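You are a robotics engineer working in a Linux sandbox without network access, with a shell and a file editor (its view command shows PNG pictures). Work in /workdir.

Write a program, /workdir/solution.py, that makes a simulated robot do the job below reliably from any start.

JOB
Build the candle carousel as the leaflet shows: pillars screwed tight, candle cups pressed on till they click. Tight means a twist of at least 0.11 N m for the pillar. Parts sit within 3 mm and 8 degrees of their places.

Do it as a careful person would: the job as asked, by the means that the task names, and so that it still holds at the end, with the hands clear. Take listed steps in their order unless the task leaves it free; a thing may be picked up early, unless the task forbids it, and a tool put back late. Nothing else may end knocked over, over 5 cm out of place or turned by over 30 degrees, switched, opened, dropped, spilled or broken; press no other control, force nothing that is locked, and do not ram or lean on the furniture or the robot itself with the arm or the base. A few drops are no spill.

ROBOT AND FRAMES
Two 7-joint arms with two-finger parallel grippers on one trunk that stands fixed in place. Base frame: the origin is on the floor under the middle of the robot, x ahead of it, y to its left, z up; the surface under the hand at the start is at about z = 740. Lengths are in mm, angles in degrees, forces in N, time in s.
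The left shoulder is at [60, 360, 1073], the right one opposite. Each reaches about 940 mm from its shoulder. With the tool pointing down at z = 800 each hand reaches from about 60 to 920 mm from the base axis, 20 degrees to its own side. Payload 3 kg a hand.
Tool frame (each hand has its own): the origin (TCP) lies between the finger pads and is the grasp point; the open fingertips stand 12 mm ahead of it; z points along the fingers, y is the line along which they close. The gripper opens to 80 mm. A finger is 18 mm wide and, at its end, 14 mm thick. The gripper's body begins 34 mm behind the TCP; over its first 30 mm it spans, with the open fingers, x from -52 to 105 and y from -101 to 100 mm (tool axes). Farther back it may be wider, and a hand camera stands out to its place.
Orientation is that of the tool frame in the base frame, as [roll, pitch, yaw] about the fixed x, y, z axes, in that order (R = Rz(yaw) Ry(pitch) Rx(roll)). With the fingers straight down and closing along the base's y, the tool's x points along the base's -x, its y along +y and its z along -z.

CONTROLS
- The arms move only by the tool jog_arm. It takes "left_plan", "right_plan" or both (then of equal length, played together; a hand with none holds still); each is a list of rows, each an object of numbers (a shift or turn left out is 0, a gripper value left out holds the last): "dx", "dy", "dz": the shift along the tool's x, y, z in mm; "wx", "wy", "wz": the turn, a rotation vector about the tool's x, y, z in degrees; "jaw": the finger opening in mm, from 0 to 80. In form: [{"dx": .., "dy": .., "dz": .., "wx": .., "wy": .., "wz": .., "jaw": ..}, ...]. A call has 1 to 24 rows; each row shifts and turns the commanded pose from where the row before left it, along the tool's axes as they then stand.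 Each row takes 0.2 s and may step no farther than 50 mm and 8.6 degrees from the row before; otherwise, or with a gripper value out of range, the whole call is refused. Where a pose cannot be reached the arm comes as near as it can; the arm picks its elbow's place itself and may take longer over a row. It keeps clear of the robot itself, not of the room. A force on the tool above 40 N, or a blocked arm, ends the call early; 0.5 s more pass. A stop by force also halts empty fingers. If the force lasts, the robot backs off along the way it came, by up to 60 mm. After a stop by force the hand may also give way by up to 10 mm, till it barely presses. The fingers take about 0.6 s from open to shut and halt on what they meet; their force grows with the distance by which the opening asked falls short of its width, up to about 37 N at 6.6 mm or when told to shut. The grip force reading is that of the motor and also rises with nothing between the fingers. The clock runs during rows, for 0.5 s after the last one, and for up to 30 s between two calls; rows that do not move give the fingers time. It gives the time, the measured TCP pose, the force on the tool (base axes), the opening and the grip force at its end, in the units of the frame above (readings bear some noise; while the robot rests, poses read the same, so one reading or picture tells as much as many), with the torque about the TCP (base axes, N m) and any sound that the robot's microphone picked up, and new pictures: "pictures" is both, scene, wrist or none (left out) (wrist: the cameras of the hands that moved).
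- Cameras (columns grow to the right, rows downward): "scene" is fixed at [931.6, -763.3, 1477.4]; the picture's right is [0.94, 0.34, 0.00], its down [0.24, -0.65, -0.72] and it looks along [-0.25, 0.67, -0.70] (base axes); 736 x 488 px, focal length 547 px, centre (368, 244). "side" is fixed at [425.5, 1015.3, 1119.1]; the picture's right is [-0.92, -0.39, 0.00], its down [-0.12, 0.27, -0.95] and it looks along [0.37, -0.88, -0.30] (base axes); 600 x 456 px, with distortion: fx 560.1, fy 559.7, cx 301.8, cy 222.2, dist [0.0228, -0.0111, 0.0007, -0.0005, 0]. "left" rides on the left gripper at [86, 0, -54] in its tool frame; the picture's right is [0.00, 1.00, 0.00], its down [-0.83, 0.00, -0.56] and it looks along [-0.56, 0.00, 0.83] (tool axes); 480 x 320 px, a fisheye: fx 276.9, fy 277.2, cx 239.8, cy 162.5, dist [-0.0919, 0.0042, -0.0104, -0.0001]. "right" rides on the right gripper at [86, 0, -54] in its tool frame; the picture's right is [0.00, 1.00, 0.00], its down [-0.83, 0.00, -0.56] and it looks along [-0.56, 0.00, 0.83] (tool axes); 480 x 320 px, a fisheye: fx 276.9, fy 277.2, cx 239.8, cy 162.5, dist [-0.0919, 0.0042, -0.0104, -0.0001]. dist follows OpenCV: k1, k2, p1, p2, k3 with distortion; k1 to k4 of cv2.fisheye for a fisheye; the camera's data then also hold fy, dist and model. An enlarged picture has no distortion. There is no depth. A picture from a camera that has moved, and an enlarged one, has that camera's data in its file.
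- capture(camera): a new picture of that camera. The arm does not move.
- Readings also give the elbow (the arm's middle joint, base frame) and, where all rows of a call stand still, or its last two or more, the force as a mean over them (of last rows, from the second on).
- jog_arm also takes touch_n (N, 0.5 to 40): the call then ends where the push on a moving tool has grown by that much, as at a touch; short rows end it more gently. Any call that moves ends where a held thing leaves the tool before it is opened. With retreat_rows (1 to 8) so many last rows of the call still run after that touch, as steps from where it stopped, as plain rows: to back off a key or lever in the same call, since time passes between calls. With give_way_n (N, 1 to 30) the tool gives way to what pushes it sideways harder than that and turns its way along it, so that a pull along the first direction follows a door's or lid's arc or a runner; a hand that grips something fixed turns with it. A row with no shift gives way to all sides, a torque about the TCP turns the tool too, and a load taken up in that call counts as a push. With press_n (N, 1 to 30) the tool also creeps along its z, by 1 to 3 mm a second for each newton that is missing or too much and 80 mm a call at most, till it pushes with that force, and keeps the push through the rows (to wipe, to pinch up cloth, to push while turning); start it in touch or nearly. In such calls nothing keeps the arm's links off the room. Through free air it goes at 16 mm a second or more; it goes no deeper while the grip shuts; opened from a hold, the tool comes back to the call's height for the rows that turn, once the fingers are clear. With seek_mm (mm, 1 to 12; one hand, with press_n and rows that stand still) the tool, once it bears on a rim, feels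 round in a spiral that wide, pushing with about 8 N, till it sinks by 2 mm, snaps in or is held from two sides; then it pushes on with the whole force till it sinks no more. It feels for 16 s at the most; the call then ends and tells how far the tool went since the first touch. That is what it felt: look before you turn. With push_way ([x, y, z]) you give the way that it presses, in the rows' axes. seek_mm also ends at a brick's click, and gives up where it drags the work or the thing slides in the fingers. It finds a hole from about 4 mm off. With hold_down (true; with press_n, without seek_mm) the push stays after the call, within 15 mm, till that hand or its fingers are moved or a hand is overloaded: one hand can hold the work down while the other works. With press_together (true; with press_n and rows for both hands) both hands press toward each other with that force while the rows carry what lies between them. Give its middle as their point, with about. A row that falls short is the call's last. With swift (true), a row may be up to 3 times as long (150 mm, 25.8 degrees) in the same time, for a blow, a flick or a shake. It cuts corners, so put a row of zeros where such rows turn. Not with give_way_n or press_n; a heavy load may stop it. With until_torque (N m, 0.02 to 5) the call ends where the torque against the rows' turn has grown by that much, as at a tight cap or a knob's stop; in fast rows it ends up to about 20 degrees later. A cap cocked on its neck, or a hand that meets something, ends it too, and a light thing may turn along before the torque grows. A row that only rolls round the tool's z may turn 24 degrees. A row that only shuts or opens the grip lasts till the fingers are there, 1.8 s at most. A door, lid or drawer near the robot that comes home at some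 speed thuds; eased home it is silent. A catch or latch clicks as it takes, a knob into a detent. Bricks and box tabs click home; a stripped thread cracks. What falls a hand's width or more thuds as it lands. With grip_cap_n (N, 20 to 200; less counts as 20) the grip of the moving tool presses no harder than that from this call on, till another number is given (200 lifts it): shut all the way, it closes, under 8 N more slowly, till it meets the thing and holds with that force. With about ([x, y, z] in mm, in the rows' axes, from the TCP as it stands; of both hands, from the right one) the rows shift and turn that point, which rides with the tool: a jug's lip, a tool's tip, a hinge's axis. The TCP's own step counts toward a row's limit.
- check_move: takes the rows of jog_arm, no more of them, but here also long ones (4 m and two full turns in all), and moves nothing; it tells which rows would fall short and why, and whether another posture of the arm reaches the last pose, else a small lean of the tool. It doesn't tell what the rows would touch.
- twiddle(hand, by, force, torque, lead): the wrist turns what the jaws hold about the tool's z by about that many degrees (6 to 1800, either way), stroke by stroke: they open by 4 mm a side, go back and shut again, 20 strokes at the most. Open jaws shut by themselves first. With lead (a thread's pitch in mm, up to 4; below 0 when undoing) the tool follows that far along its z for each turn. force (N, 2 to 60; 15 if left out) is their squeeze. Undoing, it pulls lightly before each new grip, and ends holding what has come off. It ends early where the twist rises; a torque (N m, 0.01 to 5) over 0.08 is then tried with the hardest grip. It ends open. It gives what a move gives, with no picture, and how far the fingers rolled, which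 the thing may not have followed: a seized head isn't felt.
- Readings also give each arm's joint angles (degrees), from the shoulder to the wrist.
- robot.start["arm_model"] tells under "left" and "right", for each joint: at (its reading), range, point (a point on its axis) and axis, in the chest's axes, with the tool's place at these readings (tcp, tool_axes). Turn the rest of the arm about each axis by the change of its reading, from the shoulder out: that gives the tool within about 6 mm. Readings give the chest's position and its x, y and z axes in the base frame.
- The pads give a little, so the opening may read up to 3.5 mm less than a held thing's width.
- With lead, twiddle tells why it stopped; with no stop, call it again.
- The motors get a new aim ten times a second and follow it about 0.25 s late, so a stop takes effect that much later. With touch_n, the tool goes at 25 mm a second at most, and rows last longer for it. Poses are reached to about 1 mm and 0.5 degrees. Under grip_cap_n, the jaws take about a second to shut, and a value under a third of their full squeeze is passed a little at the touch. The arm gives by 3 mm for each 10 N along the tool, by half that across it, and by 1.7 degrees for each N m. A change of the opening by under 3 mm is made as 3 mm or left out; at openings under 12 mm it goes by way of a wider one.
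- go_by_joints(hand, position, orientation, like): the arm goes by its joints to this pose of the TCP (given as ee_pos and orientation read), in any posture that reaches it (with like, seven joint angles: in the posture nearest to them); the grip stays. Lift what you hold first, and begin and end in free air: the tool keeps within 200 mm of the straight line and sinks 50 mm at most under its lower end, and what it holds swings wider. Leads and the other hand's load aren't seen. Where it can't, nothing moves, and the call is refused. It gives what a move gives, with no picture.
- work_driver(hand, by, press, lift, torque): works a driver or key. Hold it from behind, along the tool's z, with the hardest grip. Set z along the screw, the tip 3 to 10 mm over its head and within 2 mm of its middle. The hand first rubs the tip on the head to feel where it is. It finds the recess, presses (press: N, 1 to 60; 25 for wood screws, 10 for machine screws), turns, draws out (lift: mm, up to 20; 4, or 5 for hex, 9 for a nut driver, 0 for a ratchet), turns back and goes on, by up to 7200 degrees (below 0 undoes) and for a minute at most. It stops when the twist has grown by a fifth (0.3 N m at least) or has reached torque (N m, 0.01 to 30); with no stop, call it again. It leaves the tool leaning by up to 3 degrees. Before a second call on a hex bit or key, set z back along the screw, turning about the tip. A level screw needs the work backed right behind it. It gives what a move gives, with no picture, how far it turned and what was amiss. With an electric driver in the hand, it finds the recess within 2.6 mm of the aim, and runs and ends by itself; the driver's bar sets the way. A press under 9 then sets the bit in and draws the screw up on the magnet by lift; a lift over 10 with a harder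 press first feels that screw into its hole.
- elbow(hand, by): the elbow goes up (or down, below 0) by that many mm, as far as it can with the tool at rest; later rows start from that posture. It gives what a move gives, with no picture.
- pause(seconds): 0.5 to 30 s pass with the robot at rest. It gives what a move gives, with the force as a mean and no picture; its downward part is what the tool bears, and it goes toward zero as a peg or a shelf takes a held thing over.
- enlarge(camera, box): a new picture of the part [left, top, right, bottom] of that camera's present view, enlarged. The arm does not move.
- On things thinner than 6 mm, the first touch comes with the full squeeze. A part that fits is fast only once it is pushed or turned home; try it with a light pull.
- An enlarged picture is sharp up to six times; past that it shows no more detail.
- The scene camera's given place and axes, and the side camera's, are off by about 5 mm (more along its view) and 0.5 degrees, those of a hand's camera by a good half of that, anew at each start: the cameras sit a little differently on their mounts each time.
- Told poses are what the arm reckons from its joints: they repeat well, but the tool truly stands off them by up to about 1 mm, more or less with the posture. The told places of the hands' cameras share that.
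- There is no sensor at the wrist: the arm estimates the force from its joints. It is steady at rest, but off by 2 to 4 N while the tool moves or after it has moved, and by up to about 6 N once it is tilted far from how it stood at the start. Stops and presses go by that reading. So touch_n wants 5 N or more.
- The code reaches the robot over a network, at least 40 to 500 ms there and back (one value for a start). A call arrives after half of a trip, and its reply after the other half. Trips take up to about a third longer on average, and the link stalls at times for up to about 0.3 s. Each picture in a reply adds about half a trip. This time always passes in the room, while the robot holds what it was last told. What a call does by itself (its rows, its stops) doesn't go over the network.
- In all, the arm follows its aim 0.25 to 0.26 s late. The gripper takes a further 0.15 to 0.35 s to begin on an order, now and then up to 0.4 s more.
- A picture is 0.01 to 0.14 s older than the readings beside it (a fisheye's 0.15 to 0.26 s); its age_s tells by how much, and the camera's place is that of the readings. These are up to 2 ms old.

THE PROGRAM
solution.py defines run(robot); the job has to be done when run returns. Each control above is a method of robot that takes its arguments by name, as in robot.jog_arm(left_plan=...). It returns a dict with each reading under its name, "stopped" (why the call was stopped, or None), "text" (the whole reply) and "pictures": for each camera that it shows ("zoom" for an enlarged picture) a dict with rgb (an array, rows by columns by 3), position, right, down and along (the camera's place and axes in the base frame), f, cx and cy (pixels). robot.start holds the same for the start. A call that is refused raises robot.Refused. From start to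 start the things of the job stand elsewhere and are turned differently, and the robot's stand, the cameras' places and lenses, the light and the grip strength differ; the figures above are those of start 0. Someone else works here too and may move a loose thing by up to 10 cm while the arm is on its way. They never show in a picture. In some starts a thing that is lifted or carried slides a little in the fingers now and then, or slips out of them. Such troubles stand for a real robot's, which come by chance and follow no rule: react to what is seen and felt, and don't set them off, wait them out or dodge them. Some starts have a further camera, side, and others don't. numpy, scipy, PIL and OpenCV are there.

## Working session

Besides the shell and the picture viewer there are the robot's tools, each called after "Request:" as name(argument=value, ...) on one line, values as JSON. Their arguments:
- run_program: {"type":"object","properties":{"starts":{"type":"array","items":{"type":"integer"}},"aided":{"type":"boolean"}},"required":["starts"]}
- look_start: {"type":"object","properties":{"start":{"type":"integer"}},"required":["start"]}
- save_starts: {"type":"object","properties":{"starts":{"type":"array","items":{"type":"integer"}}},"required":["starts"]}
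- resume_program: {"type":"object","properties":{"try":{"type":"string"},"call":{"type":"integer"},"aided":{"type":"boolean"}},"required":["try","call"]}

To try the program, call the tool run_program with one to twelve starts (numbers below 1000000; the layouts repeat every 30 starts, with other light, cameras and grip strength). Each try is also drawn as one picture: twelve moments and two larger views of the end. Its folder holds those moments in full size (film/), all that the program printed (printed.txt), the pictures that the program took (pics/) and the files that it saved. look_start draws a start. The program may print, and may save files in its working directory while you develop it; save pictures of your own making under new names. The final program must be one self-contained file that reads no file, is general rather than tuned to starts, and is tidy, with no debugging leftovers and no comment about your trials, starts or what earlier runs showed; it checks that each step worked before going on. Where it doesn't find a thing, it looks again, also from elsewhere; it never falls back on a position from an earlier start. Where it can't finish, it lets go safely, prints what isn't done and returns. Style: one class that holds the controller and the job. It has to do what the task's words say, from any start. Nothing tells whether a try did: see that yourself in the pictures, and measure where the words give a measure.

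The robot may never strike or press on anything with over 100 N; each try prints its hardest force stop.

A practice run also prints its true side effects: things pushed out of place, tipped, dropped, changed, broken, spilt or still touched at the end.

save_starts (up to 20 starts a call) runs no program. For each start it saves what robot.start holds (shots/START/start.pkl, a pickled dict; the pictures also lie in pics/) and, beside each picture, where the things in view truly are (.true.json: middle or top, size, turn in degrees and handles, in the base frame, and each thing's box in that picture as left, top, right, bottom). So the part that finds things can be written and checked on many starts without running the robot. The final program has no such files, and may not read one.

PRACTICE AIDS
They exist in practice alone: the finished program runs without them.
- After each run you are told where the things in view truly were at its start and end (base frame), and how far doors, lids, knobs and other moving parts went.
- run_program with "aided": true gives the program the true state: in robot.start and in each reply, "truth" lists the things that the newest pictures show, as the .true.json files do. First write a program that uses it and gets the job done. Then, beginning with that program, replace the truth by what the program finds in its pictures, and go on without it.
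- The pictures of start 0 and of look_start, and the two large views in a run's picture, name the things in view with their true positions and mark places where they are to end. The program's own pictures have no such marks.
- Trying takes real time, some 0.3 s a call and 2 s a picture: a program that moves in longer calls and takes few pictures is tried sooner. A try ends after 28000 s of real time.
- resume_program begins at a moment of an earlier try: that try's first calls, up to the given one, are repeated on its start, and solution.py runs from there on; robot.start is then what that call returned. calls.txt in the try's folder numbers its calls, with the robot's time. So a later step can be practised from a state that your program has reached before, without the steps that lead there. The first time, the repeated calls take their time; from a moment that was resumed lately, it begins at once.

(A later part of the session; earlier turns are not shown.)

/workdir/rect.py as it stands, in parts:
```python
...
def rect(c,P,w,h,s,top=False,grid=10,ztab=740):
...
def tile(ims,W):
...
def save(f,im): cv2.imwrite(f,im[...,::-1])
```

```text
truly, at the start (base frame, mm): carousel base middle [825.0, 20.0, 761.0], turned -2.0 degrees; carousel platter middle [622.0, 126.0, 825.0], turned -108.0 degrees; dog figure middle [645.0, -435.0, 763.0], turned 31.0 degrees; doghouse figure middle [635.0, -382.0, 762.0], turned 109.0 degrees; fir tree figure middle [873.0, -287.0, 766.0], turned -28.0 degrees; crossbeam middle [624.0, 402.0, 746.0], turned -77.0 degrees; fan wheel middle [816.0, 341.0, 765.0], turned 69.0 degrees; red candle middle [759.0, -185.0, 786.0], turned -83.0 degrees; red candle middle [764.0, -226.0, 786.0], turned -83.0 degrees; red candle middle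 [769.0, -268.0, 786.0], turned -83.0 degrees; red candle middle [774.0, -310.0, 786.0], turned -83.0 degrees; pillar middle [780.0, -358.0, 819.0], turned 7.0 degrees; pillar middle [786.0, -407.0, 819.0], turned 7.0 degrees; candle cup middle [633.0, -79.0, 754.0], turned 63.0 degrees; candle cup middle [757.0, -511.0, 754.0], turned -148.0 degrees; candle cup middle [605.0, 28.0, 754.0], turned -92.0 degrees
truly, at the end (base frame, mm): carousel base middle [825.0, 20.0, 761.0], turned -2.0 degrees; carousel platter middle [622.0, 126.0, 825.0], turned -108.0 degrees; dog figure middle [645.0, -435.0, 763.0], turned 31.0 degrees; doghouse figure middle [635.0, -382.0, 762.0], turned 109.0 degrees; fir tree figure middle [873.0, -287.0, 766.0], turned -28.0 degrees; crossbeam middle [624.0, 402.0, 746.0], turned -77.0 degrees; fan wheel middle [816.0, 341.0, 765.0], turned 69.0 degrees; red candle middle [759.0, -185.0, 786.0], turned -83.0 degrees; red candle middle [764.0, -226.0, 786.0], turned -83.0 degrees; red candle middle [769.0, -268.0, 786.0], turned -83.0 degrees; red candle middle [774.0, -310.0, 786.0], turned -83.0 degrees; pillar middle [780.0, -358.0, 819.0], turned 7.0 degrees; pillar middle [786.0, -407.0, 819.0], turned 7.0 degrees; candle cup middle [633.0, -79.0, 754.0], turned 63.0 degrees; candle cup middle [757.0, -511.0, 754.0], turned -148.0 degrees; candle cup middle [605.0, 28.0, 754.0], turned -92.0 degrees
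0.0, -0.3] M [-0.12, -0.07, -0.02] j [76.5, 67.3, -97.1, 114.7, 89.3, 68.0, 118.4] t 8.1
jaw left 24 24.1 0.1 F [0.6, 0.0, -0.3]
jaw left 80 79.9 0.1 F [0.7, 0.0, -0.3]
go left [ 500  500 1080] err [-0.9 -0.8  0.7] [-0.2 -0.1  0. ] F [-1.1, -2.2, 0.3] M [0.16, -0.4, 0.07] j [77.4, 57.1, -113.1, 129.7, 51.1, 84.7, 32.8] t 15.3
go right [ 620 -330 1100] err [-0.8  0.1  0.1] [ 0.   0.1 -0. ] F [0.0, -0.5, -0.6] M [0.14, -0.12, 0.06] j [2.4, 1.0, 0.7, 112.9, -0.1, 66.2, 3.1] t 16.3
go right [ 720 -330 1050] err [0.6 0.  0.2] [-0.16 -0.3   0.29] F [-0.4, -1.2, 1.2] M [0.21, -0.12, -0.04] j [-8.0, 9.7, 10.1, 122.9, -10.8, 13.4, -169.2] t 22.2
jaw right 24 24.1 0.1 F [0.1, -1.2, 0.6]
jaw right 80 79.9 0.0 F [0.2, -1.3, 0.6]
go right [633. -79. 915.] err [-0.7  1.   1. ] [ 0.   0.2 -0.2] F [0.1, -1.4, -1.2] M [0.16, 0.01, -0.08] j [8.9, 27.1, 18.9, 106.5, -11.3, 48.4, -146.4] t 30.1
go right [633. -79. 915.] err [ 0.5 -0.5  0. ] [0.3 0.  0.1] F [0.0, -1.3, 0.4] M [0.02, -0.09, -0.05] j [22.8, 25.8, 3.5, 106.9, -1.6, 47.2, -63.1] t 33.2
go right [633. -79. 915.] err [-0.2  0.1 -0.2] [-0.1  0.1  0. ] F [-1.0, -1.5, -0.2] M [0.12, -0.13, -0.23] j [35.5, 26.3, -10.1, 106.7, 5.9, 47.7, 22.4] t 36.4
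go right [633. -79. 915.] err [ 0.3 -0.2  0.2] [-0.1 -0.1 -0.2] F [-1.1, -0.6, -0.1] M [0.03, -0.01, 0.06] j [50.0, 28.5, -26.1, 106.4, 16.0, 48.7, 106.1] t 39.6
go right [633. -79. 915.] err [ 0.2 -0.4  0.2] [-0.2  0.1  0.6] F [-0.1, -1.6, -0.5] M [0.22, -0.07, -0.08] j [36.9, 26.4, -11.7, 106.6, 6.7, 47.9, 21.2] t 42.8
fine
[0, 0, 0] [0.2 0.3 0.1] [0.1 0.  0.2] [-0.2, -1.7, -0.5]
[0.3, 0, 0] [ 0.  -0.  -0.1] [0. 0. 0.] [-0.3, -1.6, -0.5]
[0.3, 0, 0] [1.  0.4 0.3] [0. 0. 0.] [0.0, -1.9, -0.3]
[0.3, 0, 0] [-0.1 -0.1  0. ] [0. 0. 0.] [0.0, -1.9, -0.3]
[-0.3, 0, 0] [-0.   0.1 -0. ] [0. 0. 0.] [0.0, -1.9, -0.4]
[-0.3, 0, 0] [ 0.  -0.1  0. ] [0. 0. 0.] [0.0, -1.9, -0.3]
[-1, 0, 0] [-1.  -0.2  0.1] [0. 0. 0.] [0.0, -1.9, -0.5]
[1, 0, 0] [ 0.1  0.  -0.1] [0. 0. 0.] [0.0, -1.8, -0.4]
[0, 0.3, 0] [0. 0. 0.] [0. 0. 0.] [0.0, -1.8, -0.5]
[0, 0.3, 0] [0. 0. 0.] [0. 0. 0.] [0.0, -1.8, -0.4]
[0, -0.3, 0] [0. 0. 0.] [0. 0. 0.] [0.0, -1.8, -0.5]
[0, -1, 0] [-0.1 -0.9  0. ] [0. 0. 0.] [0.0, -1.5, -0.6]
[0, 0, 10] [ 1.  -0.  10.3] [0. 0. 0.] [0.3, -1.6, -0.1]
[0, 0, 10] [-0.2  0.5  9.7] [0. 0. 0.] [-0.2, -0.7, -0.3]
[0, 0, -10] [-0.1 -0.5 -9.5] [0. 0. 0.] [-0.1, -0.4, -1.2]
[0, 0, -10] [  0.   -0.1 -10.3] [0. 0. 0.] [0.7, -1.1, -1.3]
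[0, 0, 0.5] [-0.   0.   0.1] [0. 0. 0.] [0.7, -1.0, -1.0]

start 56: the program ran to its end; ended at 52 s after 61 calls; force stops 0; side effects: none; picture: runs/012_start56/film.png
truly, at the start (base frame, mm): carousel base middle [719.0, 139.0, 761.0], turned -88.0 degrees; carousel platter middle [604.0, 353.0, 825.0], turned 48.0 degrees; dog figure middle [569.0, -247.0, 763.0], turned 144.0 degrees; doghouse figure middle [727.0, -231.0, 762.0], turned -172.0 degrees; fir tree figure middle [697.0, -117.0, 766.0], turned 40.0 degrees; crossbeam middle [616.0, 567.0, 746.0], turned -123.0 degrees; fan wheel middle [829.0, 454.0, 765.0], turned -107.0 degrees; red candle middle [881.0, -90.0, 786.0], turned -110.0 degrees; red candle middle [866.0, -129.0, 786.0], turned -110.0 degrees; red candle middle [851.0, -169.0, 786.0], turned -110.0 degrees; red candle middle [837.0, -208.0, 786.0], turned -110.0 degrees; pillar middle [820.0, -253.0, 819.0], turned -20.0 degrees; pillar middle [802.0, -300.0, 819.0], turned -20.0 degrees; candle cup middle [759.0, -388.0, 754.0], turned -121.0 degrees; candle cup middle [708.0, -329.0, 754.0], turned -54.0 degrees; candle cup middle [559.0, -82.0, 754.0], turned -148.0 degrees
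truly, at the end (base frame, mm): carousel base middle [719.0, 139.0, 761.0], turned -88.0 degrees; carousel platter middle [604.0, 353.0, 825.0], turned 48.0 degrees; dog figure middle [569.0, -247.0, 763.0], turned 144.0 degrees; doghouse figure middle [727.0, -231.0, 762.0], turned -172.0 degrees; fir tree figure middle [697.0, -117.0, 766.0], turned 40.0 degrees; crossbeam middle [616.0, 567.0, 746.0], turned -123.0 degrees; fan wheel middle [829.0, 454.0, 765.0], turned -107.0 degrees; red candle middle [881.0, -90.0, 786.0], turned -110.0 degrees; red candle middle [866.0, -129.0, 786.0], turned -110.0 degrees; red candle middle [851.0, -169.0, 786.0], turned -110.0 degrees; red candle middle [837.0, -208.0, 786.0], turned -110.0 degrees; pillar middle [820.0, -253.0, 819.0], turned -20.0 degrees; pillar middle [802.0, -300.0, 819.0], turned -20.0 degrees; candle cup middle [759.0, -388.0, 754.0], turned -121.0 degrees; candle cup middle [708.0, -329.0, 754.0], turned -54.0 degrees; candle cup middle [559.0, -82.0, 754.0], turned -148.0 degrees
 -0.18] j [77.0, 66.1, -96.5, 115.0, 88.4, 66.4, 118.6] t 7.1
jaw left 24 24.2 0.1 F [-0.2, 2.0, -0.9]
jaw left 80 80.0 0.1 F [-0.3, 1.9, -1.0]
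go left [ 500  500 1080] err [-0.3 -0.6  0.2] [-0.4  0.1 -0.3] F [-0.2, 0.0, 0.5] M [0.04, 0.04, -0.04] j [78.3, 54.7, -112.9, 129.7, 49.4, 83.3, 33.5] t 13.4
go right [ 620 -330 1100] err [-0.8  0.2  0.1] [ 0.1 -0.1  0.1] F [0.0, 2.6, -0.6] M [-0.34, 0.02, -0.07] j [2.6, 0.9, 0.5, 113.1, 0.1, 65.9, 3.0] t 14.7
go right [ 720 -330 1050] err [ 0.7 -0.9  0.6] [-0.25  0.1  -0.17] F [-1.5, 1.0, 1.5] M [-0.26, -0.11, -0.18] j [-7.7, 9.7, 9.7, 122.6, -11.2, 14.3, -168.5] t 20.4
jaw right 24 24.2 0.1 F [-1.3, 1.2, 1.6]
jaw right 80 80.0 0.0 F [-1.4, 1.2, 1.5]
go right [ 708. -329.  915.] err [1.3 0.7 0.2] [ 0.3 -0.4  0.2] F [-1.1, 0.6, -2.3] M [-0.18, -0.12, -0.14] j [-8.0, 28.0, 11.9, 104.2, -7.1, 48.2, -173.0] t 26.5
go right [ 708. -329.  915.] err [-0.5 -0.1 -0.4] [-0.3  0.1 -0. ] F [-0.4, 0.5, -2.4] M [-0.12, 0.02, -0.08] j [6.4, 27.5, -4.0, 104.2, 2.1, 48.5, -88.5] t 29.6
go right [ 708. -329.  915.] err [-0.4  0.4 -0.6] [ 0.1  0.2 -0. ] F [-0.1, 0.5, -0.9] M [-0.16, 0.01, -0.1] j [19.9, 28.9, -19.0, 103.8, 12.1, 49.4, -4.8] t 32.6
go right [ 708. -329.  915.] err [-0.5  0.2  0.6] [ 0.3 -0.1 -0. ] F [0.2, 0.3, -0.6] M [-0.17, 0.02, -0.02] j [33.7, 32.4, -34.7, 103.6, 23.4, 51.2, 78.2] t 35.8
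go right [ 708. -329.  915.] err [-0.7  0.5  0.5] [-0.3  0.1  0.5] F [0.4, 0.8, -0.9] M [-0.23, 0.02, -0.09] j [19.2, 28.6, -18.2, 104.1, 11.0, 49.2, -4.6] t 38.9
fine
[0, 0, 0] [-0.2 -0.4 -0.1] [-0.1  0.   0.3] [0.0, 1.5, -0.8]
[0.3, 0, 0] [0. 0. 0.] [0. 0. 0.] [0.2, 1.5, -0.9]
[0.3, 0, 0] [0. 0. 0.] [0. 0. 0.] [0.2, 1.3, -0.8]
[0.3, 0, 0] [ 1.4  0.2 -0.2] [ 0.  -0.1  0. ] [1.3, 1.6, -1.4]
[-0.3, 0, 0] [ 0.2 -0.1  0.3] [-0.   0.1 -0. ] [1.3, 1.3, -1.3]
[-0.3, 0, 0] [-1.6 -0.3  0.2] [0. 0. 0.] [0.7, 2.3, -1.0]
[-1, 0, 0] [-0.8  0.6 -0.1] [0. 0. 0.] [0.5, 1.6, -0.2]
[1, 0, 0] [ 0.9 -0.9 -0.5] [ 0.  -0.1  0. ] [1.3, 0.7, -0.6]
[0, 0.3, 0] [0.1 0.  0.1] [-0.   0.1 -0. ] [1.6, 0.5, -0.1]
[0, 0.3, 0] [0.7 0.9 0.1] [0. 0. 0.] [1.4, 0.4, 0.0]
[0, -0.3, 0] [ 0.  -0.1  0. ] [0. 0. 0.] [1.2, 0.2, -0.2]
[0, -1, 0] [-0.4 -0.8  0.1] [0. 0. 0.] [0.7, 1.0, -0.1]
[0, 0, 10] [-0.4  0.2 10.1] [0. 0. 0.] [-1.0, 1.6, 1.4]
[0, 0, 10] [-0.1 -0.1 10. ] [0. 0. 0.] [-0.7, 1.6, 1.6]
[0, 0, -10] [ 0.1 -0.3 -9.9] [0. 0. 0.] [-0.4, 0.2, -0.5]
[0, 0, -10] [ 0.5 -0.1 -9.9] [0. 0. 0.] [-0.6, 0.9, -0.4]
[0, 0, 0.5] [-0.2 -0.1  0. ] [0. 0. 0.] [-0.3, 0.8, -0.3]
```

```bash
ls /workdir/runs
```

```text
003_start3
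004_start3
005_start3
006_start3
007_start25
008_start3
009_start3
010_start3
010_start33
010_start63
011_start3
012_start30
012_start31
012_start32
012_start34
012_start37
012_start42
012_start44
012_start49
012_start51
012_start54
012_start55
012_start56
```

```bash
cd /workdir && python3 - <<'E'
import pickle,numpy as np
from rect import *
d=pickle.load(open('runs/012_start37/data.pkl','rb'))
print([(s['tag'],s['hand'][0],s['pic']['rgb'].shape[:2]) for s in d['S']])
print(len(d['truth']))
ims=[]
for s in d['S']:
    if s['tag'][0]=='f' and s['hand']=='right':
        im=(255*(s['pic']['rgb']/255.)**0.55).astype(np.uint8); ims.append(cv2.resize(im,(620,620),interpolation=cv2.INTER_CUBIC))
ims+= [s['pic']['rgb'] for s in d['S'] if s['tag'] in('A','B') and s['hand']=='right']+[s['pic']['rgb'] for s in d['S'] if s['tag']=='A' and s['hand']=='left']
ims+= [s['pic']['rgb'] for s in d['S'] if s['tag']=='Bz' and s['hand']=='right']
save('pics/m0.png',tile(ims,1880))
for h in('left','right'):
    m=d['start']['arm_model'][h]; print(h,m if h=='left' else m['joints'] if 'joints' in m else '')
E
```

```text
[('A', 'l', (320, 480)), ('f80', 'l', (480, 480)), ('f80', 'l', (480, 480)), ('B', 'l', (320, 480)), ('Bz', 'l', (480, 480)), ('Bz', 'l', (480, 480)), ('Bz', 'l', (480, 480)), ('z carousel base', 'l', (480, 480)), ('z carousel platter', 'l', (480, 480)), ('z crossbeam', 'l', (480, 480)), ('z fan wheel', 'l', (480, 480)), ('z candle cup', 'l', (480, 480)), ('f24', 'l', (480, 480)), ('A', 'r', (320, 480)), ('f80', 'r', (480, 480)), ('f80', 'r', (480, 480)), ('B', 'r', (320, 480)), ('Bz', 'r', (480, 480)), ('Bz', 'r', (480, 480)), ('Bz', 'r', (480, 480)), ('z carousel base', 'r', (480, 480)), ('z dog figure', 'r', (480, 480)), ('z doghouse figure', 'r', (480, 480)), ('z fir tree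 figure', 'r', (480, 480)), ('z candle cup', 'r', (480, 480)), ('z candle cup', 'r', (480, 480)), ('z candle cup', 'r', (480, 480)), ('f24', 'r', (480, 480)), ('cal', 'r', (480, 480)), ('cal', 'r', (480, 480)), ('cal', 'r', (480, 480)), ('cal', 'r', (480, 480))]
16
left {'at': [14.44, 14.21, 3.78, 112.69, -1.16, 53.14, 18.78], 'range': [[-164.0, 164.0], [-99.0, 99.0], [-164.0, 164.0], [6.0, 174.0], [-164.0, 164.0], [-33.0, 179.0], [-209.0, 119.0]], 'point': [[60.0, 360.0, 0.0], [60.0, 360.0, 0.0], [135.1, 340.7, 306.3], [211.1, 315.5, 286.1], [549.3, 202.2, 121.7], [549.3, 202.2, 121.7], [632.6, 173.8, 14.7]], 'axis': [[0.0, 0.0, -1.0], [0.2493, 0.9684, 0.0], [-0.2378, 0.0612, -0.9694], [0.3106, 0.9504, -0.0162], [-0.7574, 0.2577, 0.5999], [0.3221, 0.9467, 0.0], [0.0001, 0.0, 1.0]], 'slides': [False, False, False, False, False, False, False], 'tcp': [632.6, 173.8, -85.3], 'tool_axes': [[-1.0, 0.0002, 0.0001], [0.0002, 1.0, 0.0], [-0.0001, 0.0, -1.0]]}
right 
```

View /workdir/pics/m0.png

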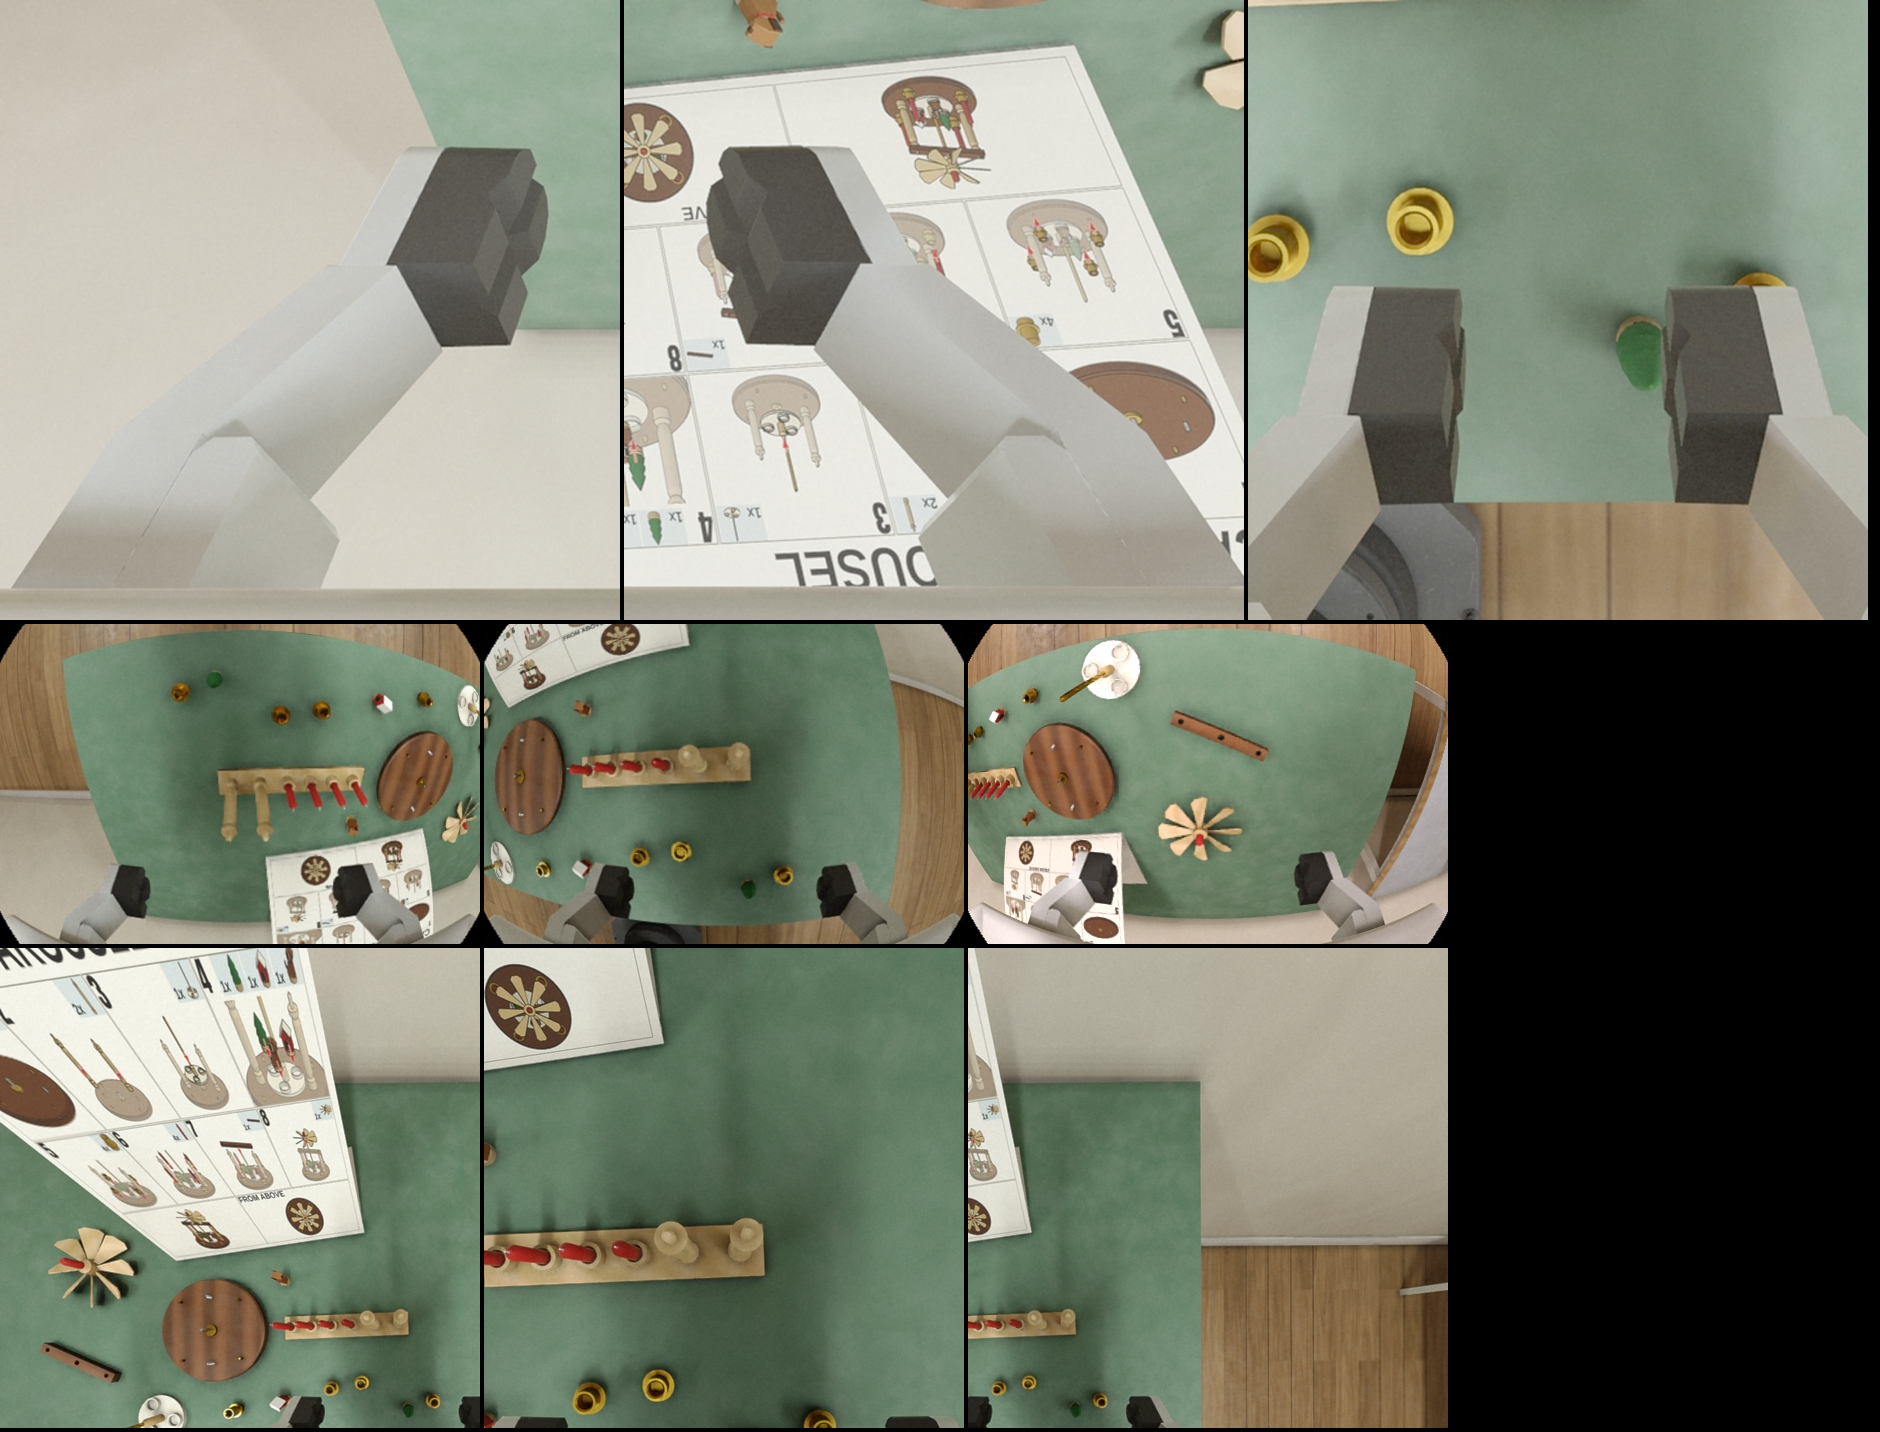

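```bash
cd /workdir && python3 - <<'E'
import pickle,numpy as np
from rect import *
d=pickle.load(open('runs/011_start3/dims.pkl','rb'))
ims=[rect(d['dog0'][0],[668,-257,765],44,56,13,grid=5)]
D={k:pickle.load(open(f'runs/012_start{k}/data.pkl','rb')) for k in (30,31,32,34,37,42,44,49,51,54,55,56)}
hs=[];ds=[]
for k,d in D.items():
    for s in d['S']:
        if s['tag']=='z doghouse figure': hs.append(cv2.resize(s['pic']['rgb'][130:350,130:350],(220,220)))
        if s['tag']=='z dog figure' and s['hand']=='right': ds.append(cv2.resize(s['pic']['rgb'][130:350,130:350],(220,220)))
s=[s for s in D[37]['S'] if s['tag']=='z fan wheel'][0]
ims.append(rect(s['pic'],[919,315,755],190,190,3.8,top=True))
s=[s for s in D[37]['S'] if s['tag']=='Bz' and s['hand']=='right'][1]
ims.append(rect(s['pic'],[795,-280,748],240,80,2.3,top=True))
save('pics/m0.png',tile(ims+hs[:8]+ds[:8],1880))
E
```

```text
(no output)
```

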